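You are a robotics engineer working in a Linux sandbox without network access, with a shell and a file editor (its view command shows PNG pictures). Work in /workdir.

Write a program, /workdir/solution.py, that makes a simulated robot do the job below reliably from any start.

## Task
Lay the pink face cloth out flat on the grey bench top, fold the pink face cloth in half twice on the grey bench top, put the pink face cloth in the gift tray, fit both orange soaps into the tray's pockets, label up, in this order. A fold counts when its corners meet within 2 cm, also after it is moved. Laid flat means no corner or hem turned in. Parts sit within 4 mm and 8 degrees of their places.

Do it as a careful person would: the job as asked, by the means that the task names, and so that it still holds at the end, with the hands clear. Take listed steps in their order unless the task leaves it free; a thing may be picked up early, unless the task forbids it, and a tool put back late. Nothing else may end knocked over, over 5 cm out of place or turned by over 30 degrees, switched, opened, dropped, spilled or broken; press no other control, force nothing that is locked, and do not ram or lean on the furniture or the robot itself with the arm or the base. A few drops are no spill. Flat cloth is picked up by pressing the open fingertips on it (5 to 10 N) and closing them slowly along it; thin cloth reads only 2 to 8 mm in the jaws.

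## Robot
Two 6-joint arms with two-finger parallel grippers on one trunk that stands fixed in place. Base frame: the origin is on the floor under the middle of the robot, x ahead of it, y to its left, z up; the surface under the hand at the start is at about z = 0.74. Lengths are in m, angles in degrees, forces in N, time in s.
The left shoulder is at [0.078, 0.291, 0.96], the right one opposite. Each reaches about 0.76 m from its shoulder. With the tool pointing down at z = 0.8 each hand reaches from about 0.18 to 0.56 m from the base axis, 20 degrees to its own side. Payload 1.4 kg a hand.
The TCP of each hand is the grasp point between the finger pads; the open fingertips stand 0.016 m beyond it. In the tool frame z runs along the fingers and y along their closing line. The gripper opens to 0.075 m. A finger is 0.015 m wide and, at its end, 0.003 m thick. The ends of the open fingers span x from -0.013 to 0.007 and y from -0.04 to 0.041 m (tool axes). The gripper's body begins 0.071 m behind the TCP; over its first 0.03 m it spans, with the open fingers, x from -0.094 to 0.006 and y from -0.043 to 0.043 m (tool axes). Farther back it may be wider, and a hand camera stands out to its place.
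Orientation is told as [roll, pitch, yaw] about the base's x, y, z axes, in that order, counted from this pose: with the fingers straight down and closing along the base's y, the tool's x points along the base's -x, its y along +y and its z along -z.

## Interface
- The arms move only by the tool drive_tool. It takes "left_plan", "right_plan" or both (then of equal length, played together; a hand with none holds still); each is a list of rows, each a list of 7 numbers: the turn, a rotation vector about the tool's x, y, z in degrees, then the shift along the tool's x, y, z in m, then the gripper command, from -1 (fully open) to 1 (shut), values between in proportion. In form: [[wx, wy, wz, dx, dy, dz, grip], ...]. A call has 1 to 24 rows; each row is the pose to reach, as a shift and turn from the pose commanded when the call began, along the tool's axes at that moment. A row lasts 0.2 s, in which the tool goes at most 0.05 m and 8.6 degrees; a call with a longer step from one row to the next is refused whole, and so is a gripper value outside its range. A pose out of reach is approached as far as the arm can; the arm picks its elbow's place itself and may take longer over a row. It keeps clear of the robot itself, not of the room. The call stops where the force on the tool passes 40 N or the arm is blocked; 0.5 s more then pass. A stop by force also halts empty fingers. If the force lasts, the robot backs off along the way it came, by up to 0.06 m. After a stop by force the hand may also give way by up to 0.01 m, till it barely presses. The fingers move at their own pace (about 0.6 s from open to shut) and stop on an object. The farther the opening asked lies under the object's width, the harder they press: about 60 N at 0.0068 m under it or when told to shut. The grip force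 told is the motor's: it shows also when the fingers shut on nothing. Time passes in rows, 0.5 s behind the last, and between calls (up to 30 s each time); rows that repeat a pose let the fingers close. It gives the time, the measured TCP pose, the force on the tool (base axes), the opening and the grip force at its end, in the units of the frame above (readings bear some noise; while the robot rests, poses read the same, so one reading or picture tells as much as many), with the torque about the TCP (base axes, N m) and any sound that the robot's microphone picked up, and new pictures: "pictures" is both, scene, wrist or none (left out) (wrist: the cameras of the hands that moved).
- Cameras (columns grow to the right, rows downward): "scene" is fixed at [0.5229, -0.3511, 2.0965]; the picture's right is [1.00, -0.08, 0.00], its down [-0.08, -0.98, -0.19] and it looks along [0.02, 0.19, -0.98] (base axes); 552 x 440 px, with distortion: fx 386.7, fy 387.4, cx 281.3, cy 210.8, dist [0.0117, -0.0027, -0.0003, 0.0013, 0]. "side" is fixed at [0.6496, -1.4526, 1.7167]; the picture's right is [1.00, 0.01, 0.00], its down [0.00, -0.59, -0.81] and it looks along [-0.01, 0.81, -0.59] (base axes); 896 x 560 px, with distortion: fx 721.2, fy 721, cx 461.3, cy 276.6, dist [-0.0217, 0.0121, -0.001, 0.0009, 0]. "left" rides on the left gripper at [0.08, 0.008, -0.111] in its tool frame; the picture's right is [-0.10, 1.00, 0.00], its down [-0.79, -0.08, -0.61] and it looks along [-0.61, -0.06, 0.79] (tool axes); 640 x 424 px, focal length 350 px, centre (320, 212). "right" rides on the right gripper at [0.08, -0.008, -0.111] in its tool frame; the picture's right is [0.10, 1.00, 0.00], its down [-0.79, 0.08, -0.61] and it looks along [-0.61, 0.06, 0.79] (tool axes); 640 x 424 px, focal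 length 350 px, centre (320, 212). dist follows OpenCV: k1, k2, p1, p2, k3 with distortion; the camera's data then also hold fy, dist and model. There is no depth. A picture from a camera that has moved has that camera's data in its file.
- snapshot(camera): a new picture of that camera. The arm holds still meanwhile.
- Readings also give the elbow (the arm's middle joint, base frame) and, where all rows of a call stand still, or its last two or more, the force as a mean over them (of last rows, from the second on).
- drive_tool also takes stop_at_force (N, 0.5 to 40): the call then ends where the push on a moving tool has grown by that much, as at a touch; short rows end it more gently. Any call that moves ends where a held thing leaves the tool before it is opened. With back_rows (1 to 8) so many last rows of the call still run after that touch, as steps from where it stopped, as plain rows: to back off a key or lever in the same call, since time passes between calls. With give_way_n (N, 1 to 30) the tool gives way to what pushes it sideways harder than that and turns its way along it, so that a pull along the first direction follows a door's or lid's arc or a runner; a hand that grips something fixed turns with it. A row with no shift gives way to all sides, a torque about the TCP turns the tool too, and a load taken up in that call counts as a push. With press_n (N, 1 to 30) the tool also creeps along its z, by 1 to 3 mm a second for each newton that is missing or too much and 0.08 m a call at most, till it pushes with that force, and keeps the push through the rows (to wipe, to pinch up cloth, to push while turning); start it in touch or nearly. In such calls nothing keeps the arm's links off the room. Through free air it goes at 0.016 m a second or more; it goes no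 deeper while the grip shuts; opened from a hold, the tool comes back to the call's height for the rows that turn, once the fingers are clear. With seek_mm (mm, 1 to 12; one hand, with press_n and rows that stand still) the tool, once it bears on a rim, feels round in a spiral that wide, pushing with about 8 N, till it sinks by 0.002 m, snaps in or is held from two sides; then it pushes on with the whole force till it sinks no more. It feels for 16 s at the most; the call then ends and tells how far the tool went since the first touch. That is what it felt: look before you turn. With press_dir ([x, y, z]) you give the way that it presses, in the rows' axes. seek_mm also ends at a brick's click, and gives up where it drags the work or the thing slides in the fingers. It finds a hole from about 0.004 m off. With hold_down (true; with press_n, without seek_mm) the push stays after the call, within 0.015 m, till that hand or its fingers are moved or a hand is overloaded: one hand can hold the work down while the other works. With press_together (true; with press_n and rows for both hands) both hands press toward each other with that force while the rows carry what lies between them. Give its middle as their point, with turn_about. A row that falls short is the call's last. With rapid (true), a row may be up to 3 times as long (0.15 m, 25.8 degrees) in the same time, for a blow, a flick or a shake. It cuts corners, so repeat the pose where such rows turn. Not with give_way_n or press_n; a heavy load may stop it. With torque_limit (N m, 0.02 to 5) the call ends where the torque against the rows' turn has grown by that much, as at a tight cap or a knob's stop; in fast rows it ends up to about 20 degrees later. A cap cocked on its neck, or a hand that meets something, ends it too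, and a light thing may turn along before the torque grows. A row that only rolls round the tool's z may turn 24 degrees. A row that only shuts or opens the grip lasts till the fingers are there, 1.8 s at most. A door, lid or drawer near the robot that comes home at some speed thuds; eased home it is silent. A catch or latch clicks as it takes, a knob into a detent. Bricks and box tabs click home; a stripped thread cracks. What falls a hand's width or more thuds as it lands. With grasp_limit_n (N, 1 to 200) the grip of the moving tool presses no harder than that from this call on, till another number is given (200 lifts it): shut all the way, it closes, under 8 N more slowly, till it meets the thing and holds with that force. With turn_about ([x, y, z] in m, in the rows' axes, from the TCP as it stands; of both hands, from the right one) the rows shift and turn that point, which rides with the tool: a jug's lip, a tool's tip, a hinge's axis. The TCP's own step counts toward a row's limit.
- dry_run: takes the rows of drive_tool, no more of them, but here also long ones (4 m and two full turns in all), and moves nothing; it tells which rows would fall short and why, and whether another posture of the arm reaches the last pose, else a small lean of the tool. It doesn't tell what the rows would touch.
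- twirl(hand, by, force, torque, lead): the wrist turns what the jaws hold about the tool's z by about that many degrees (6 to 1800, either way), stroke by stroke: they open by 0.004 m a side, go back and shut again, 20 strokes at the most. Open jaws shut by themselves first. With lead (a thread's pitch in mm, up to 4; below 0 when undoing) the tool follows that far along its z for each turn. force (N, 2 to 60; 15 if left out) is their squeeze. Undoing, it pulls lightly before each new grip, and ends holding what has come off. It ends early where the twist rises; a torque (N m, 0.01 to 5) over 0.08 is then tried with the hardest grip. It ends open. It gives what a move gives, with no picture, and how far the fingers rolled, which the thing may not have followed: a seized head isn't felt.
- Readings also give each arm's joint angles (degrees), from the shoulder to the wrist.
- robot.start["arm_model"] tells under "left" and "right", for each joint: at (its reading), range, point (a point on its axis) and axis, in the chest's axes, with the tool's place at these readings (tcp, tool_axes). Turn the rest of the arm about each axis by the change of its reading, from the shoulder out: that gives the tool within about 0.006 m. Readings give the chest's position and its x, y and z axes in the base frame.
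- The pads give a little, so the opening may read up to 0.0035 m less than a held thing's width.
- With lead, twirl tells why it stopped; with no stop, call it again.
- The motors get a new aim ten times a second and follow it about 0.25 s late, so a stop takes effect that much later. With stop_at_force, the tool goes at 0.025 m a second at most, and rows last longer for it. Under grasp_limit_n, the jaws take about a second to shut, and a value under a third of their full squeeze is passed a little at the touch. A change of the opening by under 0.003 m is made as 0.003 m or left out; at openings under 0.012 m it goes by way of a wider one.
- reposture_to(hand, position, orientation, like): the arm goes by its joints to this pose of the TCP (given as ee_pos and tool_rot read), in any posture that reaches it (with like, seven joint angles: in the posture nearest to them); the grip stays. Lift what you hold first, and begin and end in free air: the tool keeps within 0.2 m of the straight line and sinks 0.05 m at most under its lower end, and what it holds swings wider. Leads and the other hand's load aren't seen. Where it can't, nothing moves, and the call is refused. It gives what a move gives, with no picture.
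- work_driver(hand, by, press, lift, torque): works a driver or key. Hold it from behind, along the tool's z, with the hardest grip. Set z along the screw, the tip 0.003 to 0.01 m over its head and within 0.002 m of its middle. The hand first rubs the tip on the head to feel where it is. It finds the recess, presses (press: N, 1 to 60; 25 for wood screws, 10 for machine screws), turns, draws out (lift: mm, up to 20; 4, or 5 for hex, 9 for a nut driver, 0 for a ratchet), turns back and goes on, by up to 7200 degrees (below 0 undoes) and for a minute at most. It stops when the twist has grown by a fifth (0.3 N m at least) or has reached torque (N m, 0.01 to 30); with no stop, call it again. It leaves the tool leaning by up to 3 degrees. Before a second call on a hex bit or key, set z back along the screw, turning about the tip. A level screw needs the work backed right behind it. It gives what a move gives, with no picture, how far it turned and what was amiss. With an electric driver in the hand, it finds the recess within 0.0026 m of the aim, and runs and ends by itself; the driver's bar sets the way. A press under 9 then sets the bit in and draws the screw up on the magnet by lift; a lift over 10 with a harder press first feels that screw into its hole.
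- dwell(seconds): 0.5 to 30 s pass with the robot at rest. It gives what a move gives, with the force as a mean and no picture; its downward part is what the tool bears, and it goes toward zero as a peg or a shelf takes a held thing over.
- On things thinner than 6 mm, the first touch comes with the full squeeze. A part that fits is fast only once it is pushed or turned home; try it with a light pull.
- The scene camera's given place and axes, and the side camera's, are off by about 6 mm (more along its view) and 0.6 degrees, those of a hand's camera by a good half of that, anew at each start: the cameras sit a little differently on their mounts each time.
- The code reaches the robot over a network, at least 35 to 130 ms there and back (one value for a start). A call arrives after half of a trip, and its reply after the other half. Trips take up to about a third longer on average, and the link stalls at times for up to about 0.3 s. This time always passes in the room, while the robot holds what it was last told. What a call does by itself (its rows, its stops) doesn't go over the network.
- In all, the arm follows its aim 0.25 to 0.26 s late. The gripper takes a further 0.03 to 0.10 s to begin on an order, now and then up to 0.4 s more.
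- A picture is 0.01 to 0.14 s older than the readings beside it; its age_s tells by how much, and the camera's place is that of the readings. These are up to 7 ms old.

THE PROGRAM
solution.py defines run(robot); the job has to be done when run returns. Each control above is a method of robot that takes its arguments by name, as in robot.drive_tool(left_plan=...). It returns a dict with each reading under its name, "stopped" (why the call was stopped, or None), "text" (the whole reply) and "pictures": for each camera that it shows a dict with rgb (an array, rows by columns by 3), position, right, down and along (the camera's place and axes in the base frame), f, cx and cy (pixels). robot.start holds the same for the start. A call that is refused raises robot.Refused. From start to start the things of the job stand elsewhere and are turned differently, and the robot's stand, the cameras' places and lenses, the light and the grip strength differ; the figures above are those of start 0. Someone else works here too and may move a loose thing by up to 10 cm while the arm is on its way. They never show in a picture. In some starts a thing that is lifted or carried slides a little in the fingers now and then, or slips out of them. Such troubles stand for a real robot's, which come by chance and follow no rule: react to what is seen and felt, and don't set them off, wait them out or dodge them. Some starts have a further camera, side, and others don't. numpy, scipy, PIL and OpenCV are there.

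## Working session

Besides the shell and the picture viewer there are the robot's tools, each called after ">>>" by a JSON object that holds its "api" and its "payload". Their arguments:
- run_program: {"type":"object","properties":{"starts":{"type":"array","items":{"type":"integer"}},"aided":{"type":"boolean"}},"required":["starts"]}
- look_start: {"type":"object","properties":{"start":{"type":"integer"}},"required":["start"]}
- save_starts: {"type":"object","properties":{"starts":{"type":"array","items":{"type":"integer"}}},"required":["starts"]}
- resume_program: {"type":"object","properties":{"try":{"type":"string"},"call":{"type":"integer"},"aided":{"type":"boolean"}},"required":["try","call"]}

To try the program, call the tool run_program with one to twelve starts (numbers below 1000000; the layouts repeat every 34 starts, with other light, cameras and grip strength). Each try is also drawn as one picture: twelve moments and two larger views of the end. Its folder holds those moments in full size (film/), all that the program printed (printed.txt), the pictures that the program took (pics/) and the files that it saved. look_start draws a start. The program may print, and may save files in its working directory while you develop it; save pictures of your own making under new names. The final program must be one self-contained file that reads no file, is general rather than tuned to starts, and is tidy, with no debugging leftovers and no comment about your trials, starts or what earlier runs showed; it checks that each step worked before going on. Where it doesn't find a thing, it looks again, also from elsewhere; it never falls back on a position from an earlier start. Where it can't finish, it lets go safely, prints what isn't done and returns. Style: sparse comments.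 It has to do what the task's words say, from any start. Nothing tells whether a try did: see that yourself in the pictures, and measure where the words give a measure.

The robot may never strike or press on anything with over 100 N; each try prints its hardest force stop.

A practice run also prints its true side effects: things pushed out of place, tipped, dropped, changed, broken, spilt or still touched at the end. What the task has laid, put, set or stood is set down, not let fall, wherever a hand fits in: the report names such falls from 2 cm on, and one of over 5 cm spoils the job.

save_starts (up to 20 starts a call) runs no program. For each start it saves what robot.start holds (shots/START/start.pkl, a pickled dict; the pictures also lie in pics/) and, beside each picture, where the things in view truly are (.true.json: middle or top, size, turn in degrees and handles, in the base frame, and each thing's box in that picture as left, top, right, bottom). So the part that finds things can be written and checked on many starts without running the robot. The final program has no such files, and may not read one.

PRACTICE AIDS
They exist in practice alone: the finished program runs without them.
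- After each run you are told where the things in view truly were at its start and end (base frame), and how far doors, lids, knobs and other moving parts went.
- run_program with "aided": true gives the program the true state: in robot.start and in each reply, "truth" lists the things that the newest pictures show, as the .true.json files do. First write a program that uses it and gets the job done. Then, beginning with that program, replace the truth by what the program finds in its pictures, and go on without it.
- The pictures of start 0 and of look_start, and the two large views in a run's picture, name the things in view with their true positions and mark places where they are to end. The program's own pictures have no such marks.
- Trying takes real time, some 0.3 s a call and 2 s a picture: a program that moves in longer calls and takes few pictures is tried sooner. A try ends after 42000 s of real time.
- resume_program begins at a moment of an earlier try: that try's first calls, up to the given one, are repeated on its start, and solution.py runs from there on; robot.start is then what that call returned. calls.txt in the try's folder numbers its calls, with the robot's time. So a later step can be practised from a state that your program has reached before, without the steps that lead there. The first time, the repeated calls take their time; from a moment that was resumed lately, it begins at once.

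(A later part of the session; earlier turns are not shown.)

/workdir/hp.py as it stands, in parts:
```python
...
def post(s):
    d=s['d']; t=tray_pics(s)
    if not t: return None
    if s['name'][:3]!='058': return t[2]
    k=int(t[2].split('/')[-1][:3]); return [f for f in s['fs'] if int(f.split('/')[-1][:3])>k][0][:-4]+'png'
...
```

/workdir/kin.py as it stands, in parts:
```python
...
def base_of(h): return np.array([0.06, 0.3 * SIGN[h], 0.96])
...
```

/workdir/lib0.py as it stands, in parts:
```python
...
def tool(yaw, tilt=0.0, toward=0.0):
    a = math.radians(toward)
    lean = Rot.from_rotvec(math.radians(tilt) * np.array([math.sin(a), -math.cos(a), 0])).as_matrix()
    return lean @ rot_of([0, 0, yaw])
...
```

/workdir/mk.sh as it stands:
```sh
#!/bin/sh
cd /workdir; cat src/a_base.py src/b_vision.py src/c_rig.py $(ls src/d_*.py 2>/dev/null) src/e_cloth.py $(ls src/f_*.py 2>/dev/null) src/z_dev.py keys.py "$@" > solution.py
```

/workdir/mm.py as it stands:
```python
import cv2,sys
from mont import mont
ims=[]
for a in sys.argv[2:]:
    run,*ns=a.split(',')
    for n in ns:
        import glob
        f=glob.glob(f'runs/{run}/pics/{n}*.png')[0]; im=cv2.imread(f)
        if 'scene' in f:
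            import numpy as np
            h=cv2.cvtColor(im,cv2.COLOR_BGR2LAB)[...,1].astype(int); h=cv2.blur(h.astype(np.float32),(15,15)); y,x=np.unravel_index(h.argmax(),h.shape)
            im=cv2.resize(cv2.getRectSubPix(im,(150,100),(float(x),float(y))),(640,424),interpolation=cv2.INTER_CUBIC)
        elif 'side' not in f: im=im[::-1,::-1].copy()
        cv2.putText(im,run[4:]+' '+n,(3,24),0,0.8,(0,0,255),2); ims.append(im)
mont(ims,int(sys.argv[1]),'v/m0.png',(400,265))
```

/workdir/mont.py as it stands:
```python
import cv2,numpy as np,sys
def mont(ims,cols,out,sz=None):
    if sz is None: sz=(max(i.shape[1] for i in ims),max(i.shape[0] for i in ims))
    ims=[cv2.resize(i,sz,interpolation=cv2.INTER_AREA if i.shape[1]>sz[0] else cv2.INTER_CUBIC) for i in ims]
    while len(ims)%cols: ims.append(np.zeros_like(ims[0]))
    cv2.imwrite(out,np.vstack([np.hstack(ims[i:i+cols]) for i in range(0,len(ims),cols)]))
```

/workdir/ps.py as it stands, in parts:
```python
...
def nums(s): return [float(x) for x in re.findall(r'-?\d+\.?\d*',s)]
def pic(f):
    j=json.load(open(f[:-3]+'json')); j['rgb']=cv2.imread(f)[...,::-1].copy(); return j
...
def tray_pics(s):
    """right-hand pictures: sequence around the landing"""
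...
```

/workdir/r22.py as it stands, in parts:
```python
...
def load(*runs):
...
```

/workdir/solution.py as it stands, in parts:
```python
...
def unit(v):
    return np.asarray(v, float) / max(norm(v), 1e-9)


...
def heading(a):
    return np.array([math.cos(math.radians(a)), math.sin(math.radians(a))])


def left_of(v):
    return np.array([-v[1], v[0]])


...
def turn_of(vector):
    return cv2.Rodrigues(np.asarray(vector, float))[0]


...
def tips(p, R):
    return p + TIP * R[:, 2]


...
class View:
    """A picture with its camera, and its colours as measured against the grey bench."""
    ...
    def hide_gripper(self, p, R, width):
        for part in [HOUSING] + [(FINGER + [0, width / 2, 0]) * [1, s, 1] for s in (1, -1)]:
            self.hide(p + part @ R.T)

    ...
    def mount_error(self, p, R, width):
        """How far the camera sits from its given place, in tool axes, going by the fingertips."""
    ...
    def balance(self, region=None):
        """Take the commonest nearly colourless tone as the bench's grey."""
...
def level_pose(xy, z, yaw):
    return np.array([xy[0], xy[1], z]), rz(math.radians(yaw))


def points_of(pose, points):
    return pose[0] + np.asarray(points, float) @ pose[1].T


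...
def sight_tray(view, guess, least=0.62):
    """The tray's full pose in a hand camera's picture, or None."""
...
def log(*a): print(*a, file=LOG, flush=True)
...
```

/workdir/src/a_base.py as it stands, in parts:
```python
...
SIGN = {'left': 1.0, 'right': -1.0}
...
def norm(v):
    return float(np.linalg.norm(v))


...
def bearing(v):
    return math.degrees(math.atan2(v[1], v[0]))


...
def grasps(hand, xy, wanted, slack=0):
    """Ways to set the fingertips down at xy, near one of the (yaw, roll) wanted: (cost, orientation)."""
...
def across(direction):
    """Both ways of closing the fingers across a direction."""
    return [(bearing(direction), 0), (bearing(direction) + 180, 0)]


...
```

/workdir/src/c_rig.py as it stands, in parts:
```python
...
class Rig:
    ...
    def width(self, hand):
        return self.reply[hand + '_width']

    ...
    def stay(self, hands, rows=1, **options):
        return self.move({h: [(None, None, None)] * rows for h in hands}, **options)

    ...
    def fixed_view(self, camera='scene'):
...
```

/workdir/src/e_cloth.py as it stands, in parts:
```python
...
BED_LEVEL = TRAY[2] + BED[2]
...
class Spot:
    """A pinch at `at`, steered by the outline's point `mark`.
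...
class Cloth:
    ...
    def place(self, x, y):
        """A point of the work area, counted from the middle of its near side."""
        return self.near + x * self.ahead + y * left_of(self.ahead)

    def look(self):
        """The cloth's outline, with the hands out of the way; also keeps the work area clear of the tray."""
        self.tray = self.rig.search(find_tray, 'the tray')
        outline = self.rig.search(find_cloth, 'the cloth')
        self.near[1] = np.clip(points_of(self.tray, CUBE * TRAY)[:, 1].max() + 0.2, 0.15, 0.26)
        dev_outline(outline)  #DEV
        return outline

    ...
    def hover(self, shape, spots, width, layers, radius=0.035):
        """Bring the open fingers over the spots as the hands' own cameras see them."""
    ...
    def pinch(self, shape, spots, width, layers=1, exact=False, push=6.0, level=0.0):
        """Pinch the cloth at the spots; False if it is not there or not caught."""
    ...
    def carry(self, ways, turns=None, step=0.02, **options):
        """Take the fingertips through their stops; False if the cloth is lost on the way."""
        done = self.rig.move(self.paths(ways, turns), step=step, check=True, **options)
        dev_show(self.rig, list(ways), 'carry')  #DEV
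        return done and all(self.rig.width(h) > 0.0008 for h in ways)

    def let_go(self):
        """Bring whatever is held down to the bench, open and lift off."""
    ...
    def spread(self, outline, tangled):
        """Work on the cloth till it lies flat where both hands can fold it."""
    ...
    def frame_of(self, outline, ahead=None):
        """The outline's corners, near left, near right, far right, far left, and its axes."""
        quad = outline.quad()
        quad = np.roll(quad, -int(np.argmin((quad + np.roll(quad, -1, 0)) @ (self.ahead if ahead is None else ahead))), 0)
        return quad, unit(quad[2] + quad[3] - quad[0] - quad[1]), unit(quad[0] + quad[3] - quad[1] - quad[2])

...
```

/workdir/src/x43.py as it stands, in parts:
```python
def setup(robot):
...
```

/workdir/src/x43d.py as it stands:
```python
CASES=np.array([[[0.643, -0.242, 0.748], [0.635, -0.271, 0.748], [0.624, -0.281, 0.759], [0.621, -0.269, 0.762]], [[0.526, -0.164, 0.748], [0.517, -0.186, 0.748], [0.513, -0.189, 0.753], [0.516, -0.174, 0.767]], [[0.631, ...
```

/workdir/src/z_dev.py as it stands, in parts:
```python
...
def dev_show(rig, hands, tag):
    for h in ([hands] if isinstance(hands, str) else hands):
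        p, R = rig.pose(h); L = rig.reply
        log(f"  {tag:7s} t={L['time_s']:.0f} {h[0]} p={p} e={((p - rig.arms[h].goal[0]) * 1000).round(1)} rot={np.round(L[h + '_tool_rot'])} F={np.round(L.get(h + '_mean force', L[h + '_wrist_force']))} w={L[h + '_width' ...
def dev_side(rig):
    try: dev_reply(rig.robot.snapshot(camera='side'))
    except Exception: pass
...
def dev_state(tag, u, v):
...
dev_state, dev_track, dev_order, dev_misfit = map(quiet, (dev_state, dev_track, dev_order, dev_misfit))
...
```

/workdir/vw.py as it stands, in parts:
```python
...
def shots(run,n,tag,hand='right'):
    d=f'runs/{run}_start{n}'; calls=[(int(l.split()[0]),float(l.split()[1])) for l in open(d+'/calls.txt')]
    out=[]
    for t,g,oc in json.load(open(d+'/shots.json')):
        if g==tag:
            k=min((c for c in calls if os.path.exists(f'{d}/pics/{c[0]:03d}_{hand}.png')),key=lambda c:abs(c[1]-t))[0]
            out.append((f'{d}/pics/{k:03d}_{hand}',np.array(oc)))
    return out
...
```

View /workdir/v/m1.png

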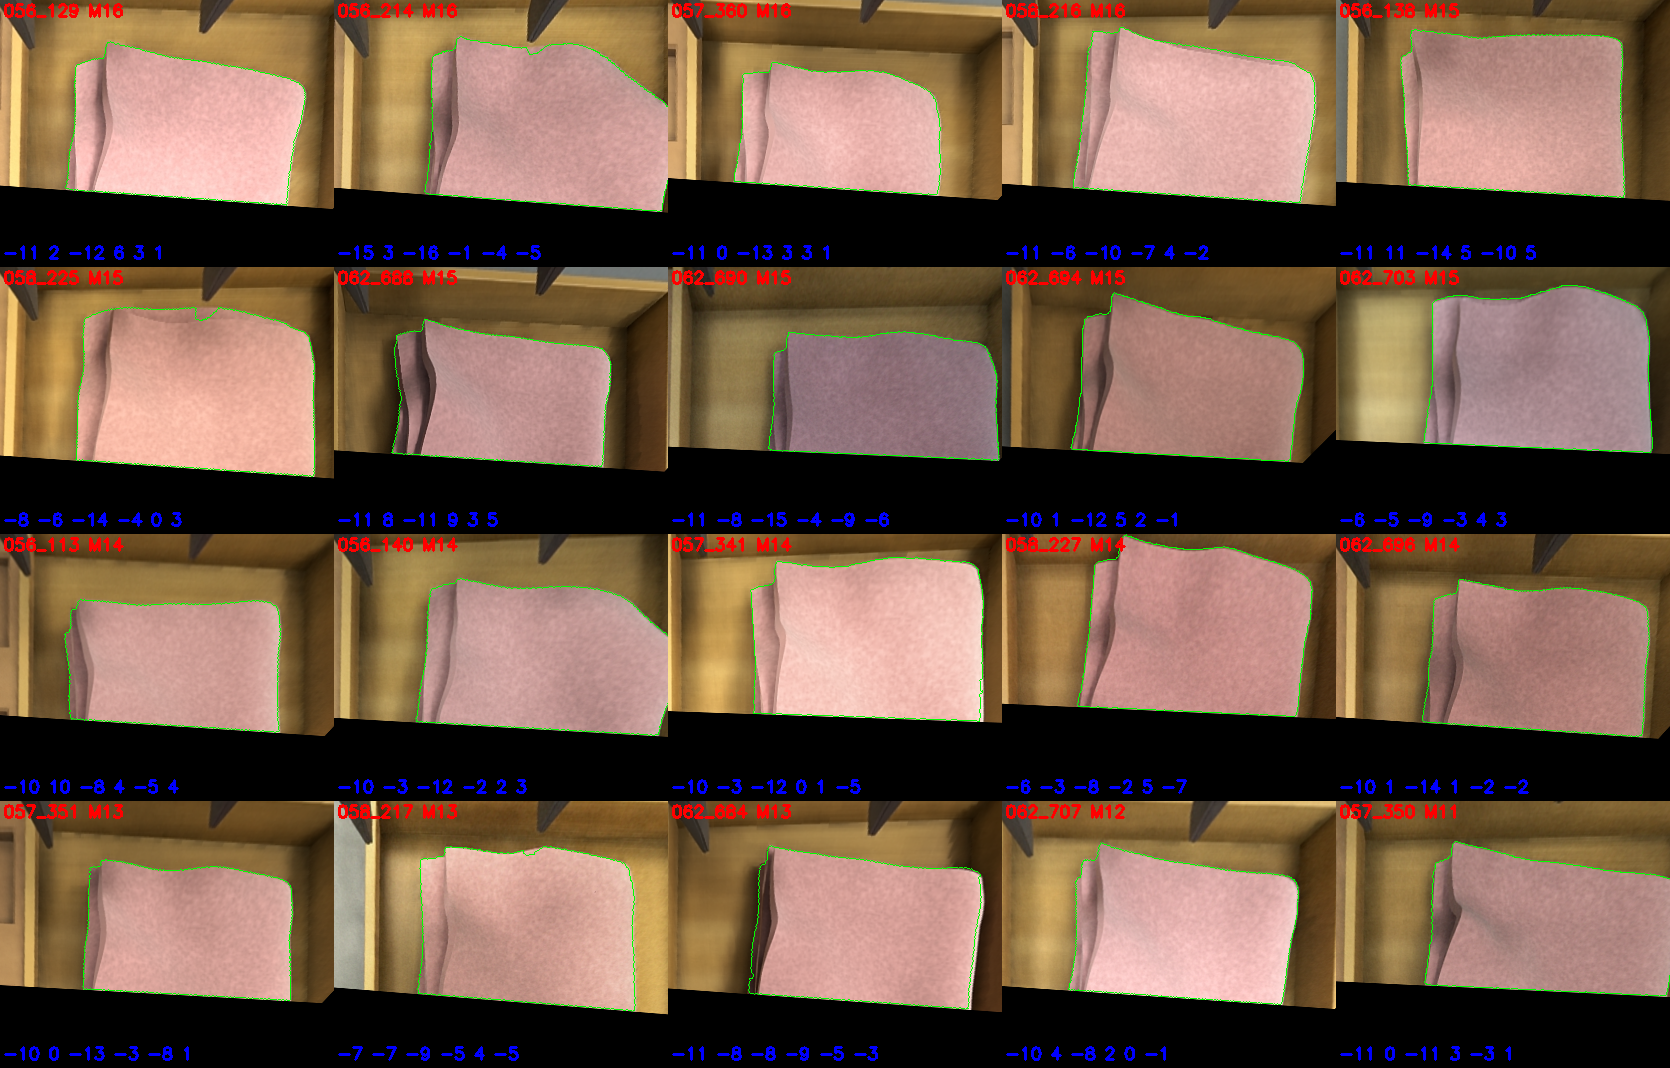

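```bash
cd /workdir; cat > lp.py <<'E'
import pickle,numpy as np,re,json
import solution as so
from ps import nums
S=pickle.load(open('v/post.pkl','rb')); X=[]
for s in S:
    L=open(s['d']+'/log.txt').read(); m=re.findall(r'tray \[([-\d. ,]+)\] ([-\d.]+)',L)
    if not m: print(s['name'],'no tray'); continue
    c=np.array(nums(m[-1][0])); yaw=float(m[-1][1]); tray=so.level_pose(c,0.772,yaw); bed=so.points_of(tray,so.BED)[:2]
    sh=json.load(open(s['d']+'/shots.json')); oc=np.array([x[2] for x in sh if x[1] in('open','stow')][0 if s['name'][:3]=='062' else -1])
    u=max([so.heading(yaw+t) for t in (0,90,180,270)],key=lambda u:(bed-oc.mean(0)[:2])@(u+so.left_of(u)))
    B=np.array([u,so.left_of(u)]); pos=B@(oc[1:3,:2].mean(0)-bed)*1000
    b=nums([l for l in L.split('\n') if l.startswith('BED')][0].replace('np.float64','')); pl=[l for l in L.split('\n') if l.startswith('  plans')][-1]
    g=[l for l in L.split('STOW')[-1].split('\n') if l.startswith('  carry')]
    e=[B@np.array(nums(l.split('e=')[1])[:2]) for l in g[2:5]]
    f=s['fin']; f2=s['st']['fold2']; d=np.array(f[:6])-f2[:6]
    print(s['name'],'M%2.0f'%f[6],'BC at',pos.round(),'bed',b[:4],'dA',-d[[0,2,4]].mean().round(),'e',*[x.round() for x in e],pl[7:]); X.append([*pos,-d[[0,2,4]].mean(),*b[:4],*e[0],*e[1],*e[2]])
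X=np.array(X); print(X.mean(0).round(1),X.std(0).round(1)); print(np.corrcoef(X.T)[2].round(2)); print(np.corrcoef(X.T)[0].round(2))
E
python3 lp.py
```

```text
056_206 M62 BC at [-53. -46.] bed [-80.0, 73.0, -60.0, 95.0] dA 24.0 e [-2.  1.] [ 1. -3.] [1. 3.]  [(64, 6, 0), (15, 14, 270)]
057_342 M43 BC at [-59. -72.] bed [-64.0, 77.0, -77.0, 71.0] dA 27.0 e [1. 1.] [ 2. -4.] [-2. -2.]  [(67, 10, 0), (20, 18, 270)]
056_131 M29 BC at [-67. -44.] bed [-64.0, 82.0, -57.0, 93.0] dA 1.0 e [-4.  1.] [3. 1.] [-0. -0.]  [(12, 12, 0), (21, 12, 270)]
058_219 M28 BC at [-53. -79.] bed [-73.0, 75.0, -85.0, 71.0] dA 13.0 e [-1.  8.] [3. 1.] [-3.  4.]  [(22, 20, 180), (43, 36, 270)]
058_220 M28 BC at [-55. -62.] bed [-65.0, 72.0, -74.0, 73.0] dA 11.0 e [0. 4.] [ 5. -1.] [-0. -1.]  [(20, 12, 180), (45, 44, 270)]
062_693 M27 BC at [-37. -72.] bed [-67.0, 88.0, -80.0, 90.0] dA -0.0 e [-4.  5.] [2. 5.] [0. 4.]  [(23, 14, 90), (16, 16, 180), (73, 14, 270)]
058_218 M26 BC at [-65. -83.] bed [-89.0, 70.0, -96.0, 62.0] dA -0.0 e [1. 1.] [ 5. -4.] [ 4. -0.]  [(66, 12, 0), (27, 22, 270)]
056_108 M22 BC at [-60. -53.] bed [-70.0, 88.0, -63.0, 93.0] dA 3.0 e [-5.  5.] [3. 1.] [0. 0.]  [(66, 6, 0), (14, 6, 180), (9, 8, 270)]
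056_110 M22 BC at [-76. -48.] bed [-80.0, 60.0, -59.0, 93.0] dA -8.0 e [-1. -3.] [ 2. -1.] [ 3. -2.]  [(71, 14, 0), (16, 14, 270)]
056_205 M22 BC at [-48. -56.] bed [-65.0, 95.0, -57.0, 113.0] dA 3.0 e [-0.  6.] [4. 7.] [1. 2.]  [(18, 10, 90), (11, 10, 180), (70, 10, 270)]
057_367 M21 BC at [-69. -67.] bed [-71.0, 73.0, -82.0, 62.0] dA -2.0 e [ 1. -4.] [ 4. -7.] [ 2. -5.]  [(9, 6, 180), (48, 42, 270)]
057_369 M20 BC at [-74. -58.] bed [-82.0, 61.0, -66.0, 74.0] dA -4.0 e [-5. -1.] [ 4. -0.] [-0. -1.]  [(12, 12, 0), (21, 12, 270)]
058_223 M20 BC at [-58. -78.] bed [-76.0, 67.0, -78.0, 71.0] dA 3.0 e [-1. -0.] [-0. -2.] [-4.  3.]  [(14, 12, 0), (69, 12, 90)]
058_226 M20 BC at [-59. -62.] bed [-84.0, 59.0, -74.0, 83.0] dA 2.0 e [-3.  1.] [3. 0.] [-3.  7.]  [(67, 12, 0), (16, 12, 270)]
062_686 M20 BC at [-40. -79.] bed [-46.0, 101.0, -90.0, 76.0] dA 5.0 e [ 0. 13.] [1. 9.] [-3. -0.]  [(74, 14, 0), (22, 14, 180), (15, 14, 270)]
057_110 M19 BC at [-78. -68.] bed [-85.0, 59.0, -73.0, 78.0] dA -4.0 e [-1.  1.] [ 1. -0.] [4. 6.]  [(74, 18, 0), (30, 18, 180), (21, 18, 270)]
057_131 M19 BC at [-83. -58.] bed [-76.0, 67.0, -76.0, 73.0] dA -8.0 e [-6.  1.] [-2.  0.] [2. 2.]  [(17, 16, 0), (26, 16, 270)]
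057_344 M19 BC at [-56. -58.] bed [-67.0, 75.0, -62.0, 81.0] dA 1.0 e [-2.  1.] [3. 3.] [ 1. -2.]  [(27, 18, 90), (18, 18, 180), (77, 18, 270)]
057_348 M19 BC at [-78. -68.] bed [-104.0, 47.0, -83.0, 65.0] dA -3.0 e [1. 1.] [ 4. -2.] [-0.  1.]  [(65, 8, 0), (19, 8, 180), (10, 8, 270)]
058_224 M19 BC at [-59. -77.] bed [-73.0, 63.0, -74.0, 75.0] dA 3.0 e [-3.  1.] [1. 0.] [-1. -3.]  [(21, 12, 90), (12, 12, 180), (71, 12, 270)]
056_122 M18 BC at [-62. -57.] bed [-76.0, 72.0, -59.0, 92.0] dA 5.0 e [-3.  5.] [5. 4.] [ 2. -0.]  [(19, 10, 90), (10, 10, 180), (69, 10, 270)]
056_137 M18 BC at [-54. -64.] bed [-71.0, 83.0, -67.0, 93.0] dA 4.0 e [-2.  3.] [2. 3.] [-2. -1.]  [(19, 10, 90), (10, 10, 180), (69, 10, 270)]
057_346 M18 BC at [-59. -60.] bed [-62.0, 75.0, -63.0, 85.0] dA 7.0 e [-6.  3.] [2. 3.] [-9.  2.]  [(74, 14, 0), (22, 14, 180), (25, 24, 270)]
062_700 M18 BC at [-43. -68.] bed [-48.0, 87.0, -78.0, 75.0] dA 5.0 e [-3.  6.] [4. 5.] [1. 2.]  [(17, 8, 90), (8, 8, 180), (67, 8, 270)]
058_221 M17 BC at [-45. -66.] bed [-66.0, 80.0, -73.0, 89.0] dA 2.0 e [-3.  4.] [8. 3.] [ 0. -3.]  [(71, 12, 0), (21, 12, 180), (22, 22, 270)]
056_129 M16 BC at [-65. -53.] bed [-78.0, 76.0, -55.0, 92.0] dA 6.0 e [-2.  5.] [ 1. -0.] [-4.  5.]  [(13, 10, 180), (48, 42, 270)]
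056_214 M16 BC at [-50. -53.] bed [-60.0, 79.0, -60.0, 93.0] dA 7.0 e [-3.  4.] [6. 2.] [-1.  1.]  [(11, 6, 180), (42, 38, 270)]
057_360 M16 BC at [-68. -67.] bed [-74.0, 64.0, -62.0, 82.0] dA -0.0 e [-4.  0.] [ 2. -2.] [-2.  1.]  [(24, 14, 90), (15, 14, 180), (72, 14, 270)]
058_216 M16 BC at [-64. -74.] bed [-91.0, 72.0, -80.0, 81.0] dA -2.0 e [-5.  8.] [1. 2.] [-2.  1.]  [(16, 8, 90), (9, 8, 180), (68, 8, 270)]
056_138 M15 BC at [-70. -53.] bed [-68.0, 76.0, -65.0, 75.0] dA -2.0 e [-0.  0.] [ 3. -5.] [-0.  1.]  [(64, 6, 0), (15, 14, 270)]
058_225 M15 BC at [-54. -70.] bed [-63.0, 78.0, -69.0, 83.0] dA 4.0 e [-1. -4.] [ 3. -6.] [-0.  1.]  [(7, 6, 180), (64, 6, 270)]
062_688 M15 BC at [-65. -72.] bed [-83.0, 71.0, -83.0, 64.0] dA -1.0 e [-1. -2.] [ 4. -2.] [1. 2.]  [(68, 12, 0), (24, 12, 180), (15, 12, 270)]
062_690 M15 BC at [-40. -57.] bed [-47.0, 92.0, -63.0, 92.0] dA 6.0 e [1. 3.] [6. 3.] [-3.  1.]  [(24, 18, 180), (43, 40, 270)]
062_694 M15 BC at [-61. -74.] bed [-70.0, 87.0, -89.0, 72.0] dA 0.0 e [ 5. -1.] [ 5. -6.] [-3. -0.]  [(60, 6, 0), (29, 24, 270)]
062_703 M15 BC at [-37. -79.] bed [-37.0, 102.0, -87.0, 63.0] dA -0.0 e [-1.  3.] [ 4. -2.] [-1.  2.]  [(23, 18, 180), (72, 18, 270)]
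056_113 M14 BC at [-73. -43.] bed [-82.0, 64.0, -52.0, 88.0] dA -4.0 e [-2.  6.] [-1.  3.] [3. 5.]  [(22, 14, 90), (15, 14, 180), (74, 14, 270)]
056_140 M14 BC at [-48. -57.] bed [-69.0, 73.0, -58.0, 94.0] dA 2.0 e [0. 7.] [2. 4.] [-1.  0.]  [(18, 10, 90), (11, 10, 180), (70, 10, 270)]
057_341 M14 BC at [-51. -67.] bed [-49.0, 89.0, -71.0, 72.0] dA 3.0 e [-4. -4.] [3. 1.] [-0. -1.]  [(26, 16, 90), (17, 16, 180), (74, 16, 270)]
058_227 M14 BC at [-47. -86.] bed [-74.0, 71.0, -94.0, 58.0] dA -1.0 e [1. 0.] [ 6. -5.] [ 2. -3.]  [(24, 18, 180), (71, 18, 270)]
062_696 M14 BC at [-51. -69.] bed [-61.0, 82.0, -89.0, 75.0] dA 1.0 e [-1.  3.] [ 3. -2.] [-6.  2.]  [(21, 14, 180), (44, 42, 270)]
057_351 M13 BC at [-63. -56.] bed [-83.0, 64.0, -55.0, 91.0] dA 1.0 e [-0.  6.] [3. 7.] [2. 7.]  [(24, 16, 90), (17, 16, 180), (76, 16, 270)]
058_217 M13 BC at [-67. -71.] bed [-77.0, 58.0, -79.0, 71.0] dA -7.0 e [-7.  0.] [4. 1.] [-6. -2.]  [(14, 6, 90), (15, 14, 180), (66, 6, 270)]
062_684 M13 BC at [-39. -68.] bed [-43.0, 104.0, -73.0, 90.0] dA 1.0 e [-1.  5.] [3. 3.] [1. 1.]  [(12, 4, 90), (5, 4, 180), (64, 4, 270)]
062_707 M12 BC at [-52. -68.] bed [-54.0, 97.0, -73.0, 86.0] dA -4.0 e [-1. -0.] [ 2. -3.] [-1. -0.]  [(13, 10, 180), (48, 42, 270)]
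057_350 M11 BC at [-53. -69.] bed [-64.0, 86.0, -74.0, 82.0] dA 3.0 e [0. 1.] [ 8. -2.] [ 1. -3.]  [(20, 14, 180), (45, 42, 270)]
[-57.9 -64.6   2.3 -69.6  76.3 -71.9  80.7  -1.6   2.3   3.    0.3  -0.6   0.8] [11.5 10.3  6.6 13.4 12.7 11.4 11.5  2.4  3.4  2.   3.6  2.6  2.6]
[ 0.36  0.03  1.    0.2   0.2   0.09  0.14  0.18  0.19  0.06 -0.02 -0.25  0.04]
[ 1.   -0.31  0.36  0.74  0.77 -0.18  0.19  0.18  0.4   0.37  0.31 -0.22 -0.06]
```

```bash
cd /workdir; cat > lq.py <<'E'
import pickle,numpy as np,re,json,glob,math
import solution as so
from ps import nums,pic,tray_pics
S=pickle.load(open('v/post.pkl','rb')); X=[]
A=np.array([[0.10,1.0,0.0],[-0.79,0.08,-0.61],[-0.61,0.06,0.79]]); U,_,Vt=np.linalg.svd(A); A=U@Vt
num=lambda f:int(f.split('/')[-1][:3])
for s in S:
    L=open(s['d']+'/log.txt').read(); m=re.findall(r'tray \[([-\d. ,]+)\] ([-\d.]+)',L)
    c=np.array(nums(m[-1][0])); yaw=float(m[-1][1]); tray=so.level_pose(c,0.772,yaw); bed=so.points_of(tray,so.BED)[:2]
    sh=json.load(open(s['d']+'/shots.json')); oc=np.array([x[2] for x in sh if x[1] in('open','stow')][0 if s['name'][:3]=='062' else -1])
    u=max([so.heading(yaw+t) for t in (0,90,180,270)],key=lambda u:(bed-oc.mean(0)[:2])@(u+so.left_of(u)))
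    B=np.array([u,so.left_of(u)]); pos=B@(oc[1:3,:2].mean(0)-bed)*1000
    held=num(tray_pics(s)[0]); k=max(n for n in map(num,glob.glob(s['d']+'/pics/*_scene.png')) if n<held)
    f=[f for f in s['fs'] if num(f)>k][0][:-4]+'png'
    v=so.View(pic(f)); R=v.axes.T@A; p=v.at-R@np.array([0.08,-0.008,-0.111]); e=v.mount_error(p,R,0.06)
    if e is not None: v.at=v.at+R@e
    v.hide_gripper(p,R,0.06); v.balance()
    seen=so.sight_tray(v,tray,0.8)
    if seen is None: print(s['name'],'unseen'); continue
    n=seen[1][:,2]; Q=so.turn_of(so.unit(np.cross(n,so.UP))*math.acos(n[2])); t=so.tips(p,R)
    b0=so.points_of(seen,so.BED); b1=t+Q@(b0-t)
    corr=B@(b1-b0)[:2]*1000; off=B@(b0[:2]-bed)*1000
    print(s['name'],'BC',pos.round(),'corr',corr.round(),'seen-true',off.round(),'z',((np.array([b0[2],b1[2]])-0.745)*1000).round(),'tilt %.1f'%math.degrees(math.acos(n[2]))); X.append([*pos,*corr,*off])
X=np.array(X); print(X.mean(0).round(1),X.std(0).round(1)); print(np.corrcoef(X.T).round(2)); print((X[:,:2]+X[:,2:4]).mean(0),(X[:,:2]+X[:,2:4]).std(0),(X[:,:2]-X[:,4:6]).std(0))
E
python3 lq.py
```

```text
056_206 BC [-53. -46.] corr [2. 1.] seen-true [ 0. -4.] z [-2. -1.] tilt 1.3
057_342 BC [-59. -72.] corr [2. 2.] seen-true [ 1. -2.] z [-2. -1.] tilt 1.3
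056_131 BC [-67. -44.] corr [6. 2.] seen-true [-10.  -1.] z [-0. -0.] tilt 3.0
058_219 BC [-53. -79.] corr [-4.  5.] seen-true [10. -4.] z [2. 1.] tilt 2.8
058_220 BC [-55. -62.] corr [2. 6.] seen-true [-4. -4.] z [4. 4.] tilt 2.9
062_693 BC [-37. -72.] corr [-1. -2.] seen-true [1. 3.] z [-1. -2.] tilt 1.1
058_218 BC [-65. -83.] corr [5. 2.] seen-true [-4. -4.] z [-1. -0.] tilt 2.3
056_108 BC [-60. -53.] corr [-1.  6.] seen-true [-2. -5.] z [5. 6.] tilt 3.0
056_110 BC [-76. -48.] corr [7. 3.] seen-true [-9. -4.] z [-1. -1.] tilt 3.5
056_205 BC [-48. -56.] corr [-5.  4.] seen-true [10. -2.] z [1. 2.] tilt 2.8
057_367 BC [-69. -67.] corr [1. 4.] seen-true [-1. -4.] z [-3. -2.] tilt 2.0
057_369 BC [-74. -58.] corr [6. 2.] seen-true [-11.  -1.] z [-1. -1.] tilt 2.9
058_223 BC [-58. -78.] corr [-3.  1.] seen-true [ 4. -1.] z [-1. -1.] tilt 1.2
058_226 BC [-59. -62.] corr [-1. -3.] seen-true [0. 3.] z [-1. -2.] tilt 1.2
062_686 BC [-40. -79.] corr [-2.  8.] seen-true [ 3. -3.] z [4. 4.] tilt 3.6
057_110 BC [-78. -68.] corr [7. 3.] seen-true [-7. -5.] z [-1. -1.] tilt 3.5
057_131 BC [-83. -58.] corr [6. 2.] seen-true [-8. -1.] z [-0.  0.] tilt 2.9
057_344 BC [-56. -58.] corr [-6. -0.] seen-true [9. 2.] z [-1. -2.] tilt 2.7
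057_348 BC [-78. -68.] corr [7. 3.] seen-true [-10.  -1.] z [ 0. -0.] tilt 3.2
058_224 BC [-59. -77.] corr [4. 3.] seen-true [-6. -3.] z [-2. -1.] tilt 2.3
056_122 BC [-62. -57.] corr [3. 4.] seen-true [-7. -3.] z [0. 0.] tilt 2.4
056_137 BC [-54. -64.] corr [-6.  5.] seen-true [14. -4.] z [3. 3.] tilt 3.3
057_346 BC [-59. -60.] corr [-7. -0.] seen-true [ 9. -1.] z [2. 0.] tilt 2.9
062_700 BC [-43. -68.] corr [3. 4.] seen-true [-5. -6.] z [2. 2.] tilt 2.3
058_221 BC [-45. -66.] corr [-11.   1.] seen-true [ 10. -12.] z [3. 1.] tilt 4.6
056_129 BC [-65. -53.] corr [1. 5.] seen-true [-1. -4.] z [4. 4.] tilt 2.4
056_214 BC [-50. -53.] corr [-4. -2.] seen-true [ 2. -1.] z [2. 2.] tilt 2.1
057_360 BC [-68. -67.] corr [4. 4.] seen-true [-5. -4.] z [-1. -0.] tilt 2.6
058_216 BC [-64. -74.] corr [-5.  4.] seen-true [ 7. -1.] z [2. 2.] tilt 2.8
056_138 BC [-70. -53.] corr [4. 1.] seen-true [-0. -2.] z [-2. -1.] tilt 1.7
058_225 BC [-54. -70.] corr [-4. -4.] seen-true [3. 5.] z [4. 3.] tilt 2.8
062_688 BC [-65. -72.] corr [7. 2.] seen-true [-11.  -3.] z [-1. -2.] tilt 3.3
062_690 BC [-40. -57.] corr [-4. -2.] seen-true [6. 2.] z [-1. -1.] tilt 2.0
062_694 BC [-61. -74.] corr [5. 3.] seen-true [-6. -3.] z [-1. -0.] tilt 2.6
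062_703 BC [-37. -79.] corr [-4. 10.] seen-true [  2. -18.] z [5. 5.] tilt 4.8
056_113 BC [-73. -43.] corr [5. 0.] seen-true [-5. -2.] z [-2. -2.] tilt 2.5
056_140 BC [-48. -57.] corr [-6. -1.] seen-true [6. 5.] z [-0. -1.] tilt 2.8
057_341 BC [-51. -67.] corr [-6.  5.] seen-true [11. -4.] z [0. 1.] tilt 3.4
058_227 BC [-47. -86.] corr [-4. 10.] seen-true [  3. -14.] z [6. 6.] tilt 4.9
062_696 BC [-51. -69.] corr [2. 6.] seen-true [-3. -4.] z [3. 3.] tilt 3.0
057_351 BC [-63. -56.] corr [6. 1.] seen-true [-5. -1.] z [-1. -1.] tilt 2.7
058_217 BC [-67. -71.] corr [2. 1.] seen-true [ 6. -9.] z [3. 3.] tilt 1.1
062_684 BC [-39. -68.] corr [-6. -2.] seen-true [7. 0.] z [-5. -5.] tilt 2.7
062_707 BC [-52. -68.] corr [1. 3.] seen-true [ 1. -3.] z [-2. -1.] tilt 1.6
057_350 BC [-53. -69.] corr [-3. -3.] seen-true [5. 6.] z [-0. -1.] tilt 1.9
[-57.9 -64.6   0.2   2.4   0.2  -2.8] [11.5 10.3  4.7  3.2  6.6  4.4]
[[ 1.   -0.31 -0.7   0.01  0.6  -0.08]
 [-0.31  1.    0.21 -0.3  -0.19  0.29]
 [-0.7   0.21  1.    0.1  -0.92  0.  ]
 [ 0.01 -0.3   0.1   1.   -0.11 -0.77]
 [ 0.6  -0.19 -0.92 -0.11  1.    0.01]
 [-0.08  0.29  0.   -0.77  0.01  1.  ]]
[-57.788 -62.155] [8.795 9.841] [9.192 9.946]
```

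```bash
cd /workdir; cat > src/x44.py <<'E'
def run(robot):
    try:
        rig, job, o = setup(robot); hand = 'right'
        quad, u, v = job.frame_of(o, job.spine); c = quad.mean(0)
        dev_state('start', u, v)
        at = quad[1] + 0.038 * u + 0.026 * v
        for level, push in ((0.016, 0.0), (0.012, 0.0), (0.008, 0.0), (0.008, 3.0)):
            R = grasps(hand, at + job.shift[hand], across(unit(u + v)), 60)[0][1]
            spot = Spot(at, quad[1], R)
            ok = job.pinch(o.points, {hand: spot}, 0.044, 3, push=push, level=BED_LEVEL + level)
            rig.stay([hand], pictures='wrist'); dev_state('held', u, v); log('level', level, push, ok, rig.width(hand))
            if ok: break
            job.let_go()
        base, near = base_of(hand)[:2], job.place(0, 0.05 * SIGN[hand] - 0.03)
        far = near + 0.22 * job.ahead
        far = base + min(norm(far - base), 0.62) * unit(far - base)
        turn = {hand: tool(bearing(far - base))}
        job.carry({hand: [(spot.at, 0.1)]}, {hand: spot.R}, pictures='wrist'); dev_state('up', u, v)
        job.carry({hand: [(spot.at, 0.33), (far, 0.4)]}, turn, 0.035, hold=4); rig.fixed_view(); dev_side(rig); dev_state('hang', u, v)
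        job.carry({hand: [(far, 0.3), ((far + near) / 2, 0.1), (near, 0.025), (near, 0.007)]}, turn, 0.035)
        job.let_go(); o = job.look()
        VAR['cap'] = NOW[0] + 150
        o = job.spread(o, False)
    except Exception: log('  | EXC',traceback.format_exc()[-600:])
    log('END',NOW[0])
E
./mk.sh src/x43d.py src/x43.py src/x44.py; python3 -c "import solution"
```

```text
(no output)
```

>>> {"api": "resume_program", "payload": {"try": "057_start342", "call": 174, "aided": true}}

```text
start 342: the program ran to its end; ended at 446 s after 131 calls; force stops 0; side effects: none; picture: runs/065_start342/film.png
truly, at the start (base frame, m): pink face cloth middle [0.692, 0.328, 0.758], its own corners [[0.685, 0.354, 0.743], [0.561, 0.329, 0.745], [0.607, 0.318, 0.764], [0.762, 0.249, 0.743]], 36% lying open; grey bench top top [0.595, -0.13, 0.74], turned -90.0 degrees; gift tray top [0.57, -0.204, 0.745], turned 169.0 degrees; wooden gift tray middle [0.54, -0.198, 0.756], turned 169.0 degrees; lemongrass guest soap middle [0.282, -0.235, 0.754], turned -97.0 degrees; lemongrass guest soap middle [0.273, -0.313, 0.754], turned -97.0 degrees; white soap tray middle [0.277, -0.274, 0.744], turned -97.0 degrees
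truly, at the end (base frame, m): pink face cloth middle [0.481, 0.216, 0.756], its own corners [[0.445, 0.109, 0.744], [0.411, 0.269, 0.743], [0.537, 0.29, 0.743], [0.496, 0.114, 0.744]], 31% lying open; grey bench top top [0.595, -0.13, 0.74], turned -90.0 degrees; gift tray top [0.57, -0.204, 0.745], turned 169.0 degrees; wooden gift tray middle [0.54, -0.198, 0.756], turned 169.0 degrees; lemongrass guest soap middle [0.282, -0.235, 0.754], turned -97.0 degrees; lemongrass guest soap middle [0.273, -0.313, 0.754], turned -97.0 degrees; white soap tray middle [0.277, -0.274, 0.744], turned -97.0 degrees
```

```bash
cd /workdir; grep -vE "^  (sight|holds|carry)" runs/065_start342/log.txt | cut -c1-170; python3 mm.py 4 065_start342,$(ls runs/065_start342/pics | grep png | grep -E "scene" | cut -c1-3 | tr '\n' ',' | sed 's/,$//'),$(ls runs/065_start342/pics | grep png | grep -E "right" | head -5| cut -c1-3 | tr '\n' ',' | sed 's/,$//')
```

```text
LOOK t=235/4 area=0.26 angles=[111, 125, 101, 103] open=0.25 top=0.782 oc=[[0.621, -0.269, 0.762], [0.624, -0.281, 0.759], [0.635, -0.271, 0.748], [0.643, -0.242, 0.748]]
ST start B[-30, 1] C[-41, 9] D[-29, 15] max=43 z [8, 8, 19, 22] A [-175, -682] top 42 t=235
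  pinch   t=254 r p=[ 0.618 -0.245  0.778] e=[ 3.1 -1.4  1.1] rot=[ -0.  17. 125.] F=[1. 1. 3.] w=0.0043 ff=50.1
ST held B[-30, -2] C[-40, 7] D[-28, 11] max=42 z [9, 8, 21, 19] A [-177, -683] top 47 t=254
level 0.016 0.0 True 0.0043
ST up B[-31, 0] C[-43, 8] D[-27, 10] max=45 z [8, 8, 19, 83] A [-176, -685] top 111 t=256
ST hang B[45, 117] C[17, 118] D[16, 69] max=121 z [248, 133, 217, 364] A [99, -575] top 434 t=262
LOOK t=282/142 area=0.38 angles=[122, 122, 92, 80] open=0.37 top=0.777 oc=[[0.323, 0.023, 0.743], [0.437, 0.116, 0.743], [0.506, 0.101, 0.743], [0.481, 0.027, 0.747]]
PULL left [0.317 0.032] [0.28 0.27]
  pinch   t=293 l p=[0.33  0.025 0.759] e=[ 4.3 -3.1  1.8] rot=[-1.  0. 54.] F=[ 1.  1. 11.] w=0.0072 ff=43.6
LOOK t=312/215 area=0.44 angles=[117, 107, 78, 122] open=0.43 top=0.773 oc=[[0.257, 0.268, 0.743], [0.402, 0.18, 0.743], [0.488, 0.105, 0.743], [0.378, 0.093, 0.749]]
PULL left [0.374 0.102] [0.31 0.03]
  pinch   t=328 l p=[0.388 0.102 0.762] e=[-1.8 -1.6  4.9] rot=[-0.  1. 53.] F=[ 0. -1. 13.] w=0.005 ff=13.6
LOOK t=347/296 area=0.45 angles=[109, 57, 95] open=0.45 top=0.774 oc=[[0.229, 0.235, 0.743], [0.393, 0.159, 0.743], [0.474, 0.09, 0.743], [0.312, 0.032, 0.744]]
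PULL left [0.231 0.246] [0.31 0.03]
  pinch   t=359 l p=[0.254 0.216 0.752] e=[-0.6 -7.1 -4.1] rot=[ -2.  15. -20.] F=[-0. -1.  8.] w=0.0086 ff=29.2
LOOK t=369/350 area=0.29 angles=[127, 106, 129, 139, 69] open=0.28 top=0.799 oc=[[0.314, 0.005, 0.743], [0.392, 0.131, 0.743], [0.485, 0.096, 0.743], [0.352, -0.012, 0.74
PULL left [0.365 0.147] [0.28 0.27]
  | ['stopped in row 7 (left hand): the held thing left the tool; the commanded pose is now the measured one']
  pinch   t=382 l p=[0.378 0.113 0.761] e=[5.  2.  4.1] rot=[  2.   0. -60.] F=[ 1. -0. 11.] w=0.0079 ff=46.0
LOOK t=392/451 area=0.30 angles=[103, 111, 142, 66] open=0.29 top=0.796 oc=[[0.219, 0.145, 0.743], [0.312, 0.254, 0.742], [0.407, 0.203, 0.743], [0.272, 0.107, 0.744]]
PULL left [0.269 0.115] [0.31 0.03]
  pinch   t=403 l p=[0.267 0.116 0.762] e=[-7.3 -1.8  5. ] rot=[ 2.  1. 73.] F=[-1. -0. 17.] w=0.0076 ff=27.6
LOOK t=413/530 area=0.30 angles=[103, 138, 102, 132, 132, 71] open=0.29 top=0.8 oc=[[0.264, 0.067, 0.745], [0.327, 0.211, 0.743], [0.435, 0.149, 0.743], [0.303, 0.036, 0.
PULL left [0.461 0.173] [0.55 0.32]
  pinch   t=434 l p=[0.446 0.145 0.76 ] e=[-0.8 -2.3  2.8] rot=[  -0.    0. -138.] F=[-3. -1. 11.] w=0.009 ff=50.2
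LOOK t=446/613 area=0.31 angles=[109, 137, 93, 126, 66] open=0.31 top=0.798 oc=[[0.445, 0.109, 0.744], [0.411, 0.269, 0.743], [0.537, 0.29, 0.743], [0.496, 0.114, 0.744]]
  | EXC Traceback (most recent call last):
  File "solution.py", line 2047, in run
    o = job.spread(o, False)
  File "solution.py", line 1355, in spread
    before, outline = outline, self.attempt(move, outline, *details)
                               ~~~~~~~~~~~~^^^^^^^^^^^^^^^^^^^^^^^^^
  File "solution.py", line 1165, in attempt
    if NOW[0] > VAR['cap']: raise TimeoutError  #DEV
                            ^^^^^^^^^^^^^^^^^^
TimeoutError

END 445.7
```

View /workdir/v/m0.png

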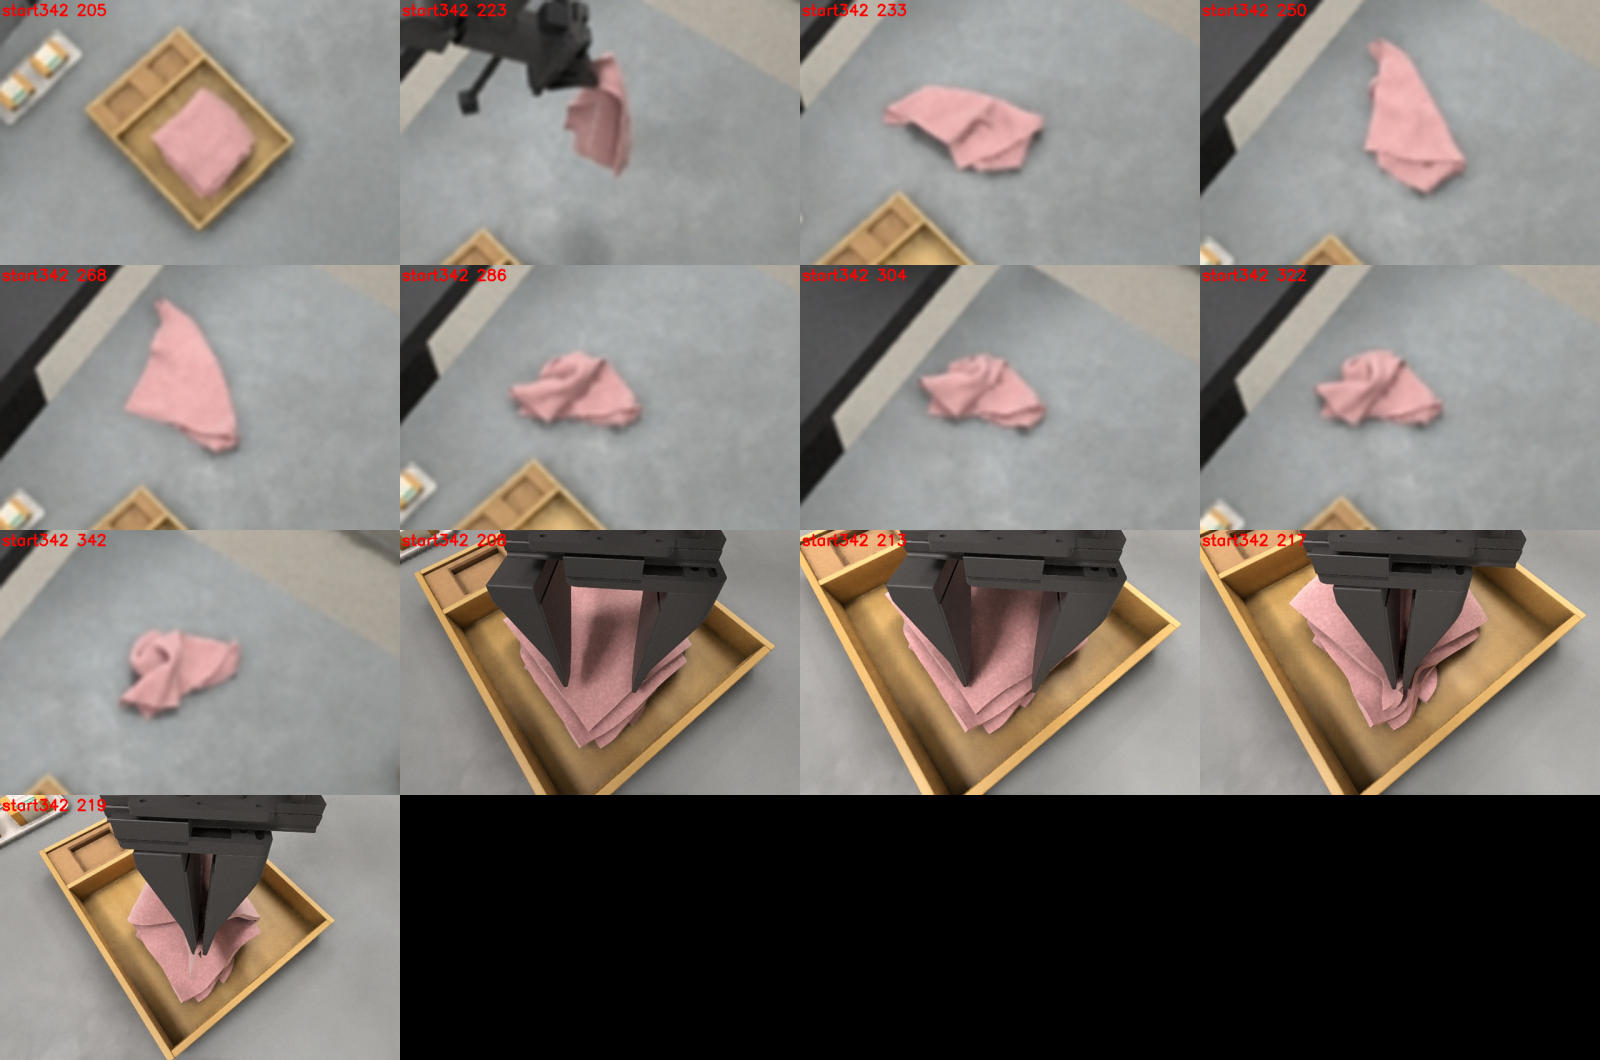

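```bash
cd /workdir; cat > src/x44.py <<'E'
def run(robot):
    try:
        rig, job, o = setup(robot); hand = 'right'
        quad, u, v = job.frame_of(o, job.spine); c = quad.mean(0)
        dev_state('start', u, v); log('u', bearing(u))
        at = (quad[1] + quad[0]) / 2 + 0.042 * u
        level = 0.012
        for k in range(4):
            R = grasps(hand, at + job.shift[hand], [(bearing(u) - 90, 0)], 20)[0][1]
            spot = Spot(at, at, R)
            ok = job.hover(o.points, {hand: spot}, 0.05, 3, 0.06) if k == 0 else job.carry({hand: [(at, 0.04, 0.05)]}, {hand: R})
            job.carry({hand: [(at, BED_LEVEL + level, 0.05)]}, {hand: R}, 0.008, hold=1); dev_show(rig, hand, 'at')
            job.carry({hand: [(at, BED_LEVEL + level, w) for w in np.linspace(0.05, 0.013, 9)] + [(at, BED_LEVEL + level, 0)]}, {hand: R}, hold=3, pictures='wrist')
            job.carry({hand: [(at, 0.05)]}, {hand: R}, pictures='wrist'); dev_state('held', u, v); log('level', level, rig.width(hand))
            if 0.0062 < rig.width(hand) < 0.0098: break
            level += 0.004 if rig.width(hand) > 0.008 else -0.004
            job.carry({hand: [(at, 0.025), (at, 0.025, 0.05)]}, {hand: R}, hold=1)
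        w = left_of(job.ahead); turn = {hand: tool(0)}
        far, near = job.place(0.08, 0.1), job.place(0.08, -0.11)
        job.carry({hand: [(at + 0.03 * u, 0.12)]}, {hand: spot.R}, pictures='wrist'); dev_state('up', u, v)
        job.carry({hand: [(at + 0.06 * u, 0.3), (far, 0.3)]}, turn, 0.035, hold=4); rig.fixed_view(); dev_side(rig); dev_state('hang', u, v)
        job.carry({hand: [(far, 0.22), (far + 0.25 * (near - far), 0.13), (far + 0.6 * (near - far), 0.05), (near, 0.02)]}, turn, 0.025)
        job.let_go(); o = job.look(); dev_side(rig)
    except Exception: log('  | EXC',traceback.format_exc()[-600:])
    log('END',NOW[0])
E
./mk.sh src/x43d.py src/x43.py src/x44.py; python3 -c "import solution"; cat > rv.sh <<'E'
#!/bin/sh
# last resume: log and pictures
d=$(ls -d runs/$1_start*); grep -vE "^  (sight|holds${2:+|$2})" $d/log.txt | cut -c1-200; python3 mm.py 4 ${d#runs/},$(ls $d/pics | grep png | grep -E "${3:-scene|right|side}" | tail -16 | sed 's/.png//' | tr '\n' ',' | sed 's/,$//')
E
chmod +x rv.sh
```

```text
(no output)
```

>>> {"api": "resume_program", "payload": {"try": "057_start342", "call": 174, "aided": true}}

```text
start 342: the program ran to its end; ended at 276 s after 29 calls; force stops 0; side effects: none; picture: runs/066_start342/film.png
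truly, at the start (base frame, m): pink face cloth middle [0.692, 0.328, 0.758], its own corners [[0.685, 0.354, 0.743], [0.561, 0.329, 0.745], [0.607, 0.318, 0.764], [0.762, 0.249, 0.743]], 36% lying open; grey bench top top [0.595, -0.13, 0.74], turned -90.0 degrees; gift tray top [0.57, -0.204, 0.745], turned 169.0 degrees; wooden gift tray middle [0.54, -0.198, 0.756], turned 169.0 degrees; lemongrass guest soap middle [0.282, -0.235, 0.754], turned -97.0 degrees; lemongrass guest soap middle [0.273, -0.313, 0.754], turned -97.0 degrees; white soap tray middle [0.277, -0.274, 0.744], turned -97.0 degrees
truly, at the end (base frame, m): pink face cloth middle [0.394, 0.081, 0.756], its own corners [[0.45, 0.01, 0.748], [0.449, 0.045, 0.743], [0.452, 0.077, 0.743], [0.469, 0.093, 0.744]], 28% lying open; grey bench top top [0.595, -0.13, 0.74], turned -90.0 degrees; gift tray top [0.57, -0.204, 0.745], turned 169.0 degrees; wooden gift tray middle [0.54, -0.198, 0.756], turned 169.0 degrees; lemongrass guest soap middle [0.282, -0.235, 0.754], turned -97.0 degrees; lemongrass guest soap middle [0.273, -0.313, 0.754], turned -97.0 degrees; white soap tray middle [0.277, -0.274, 0.744], turned -97.0 degrees
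```

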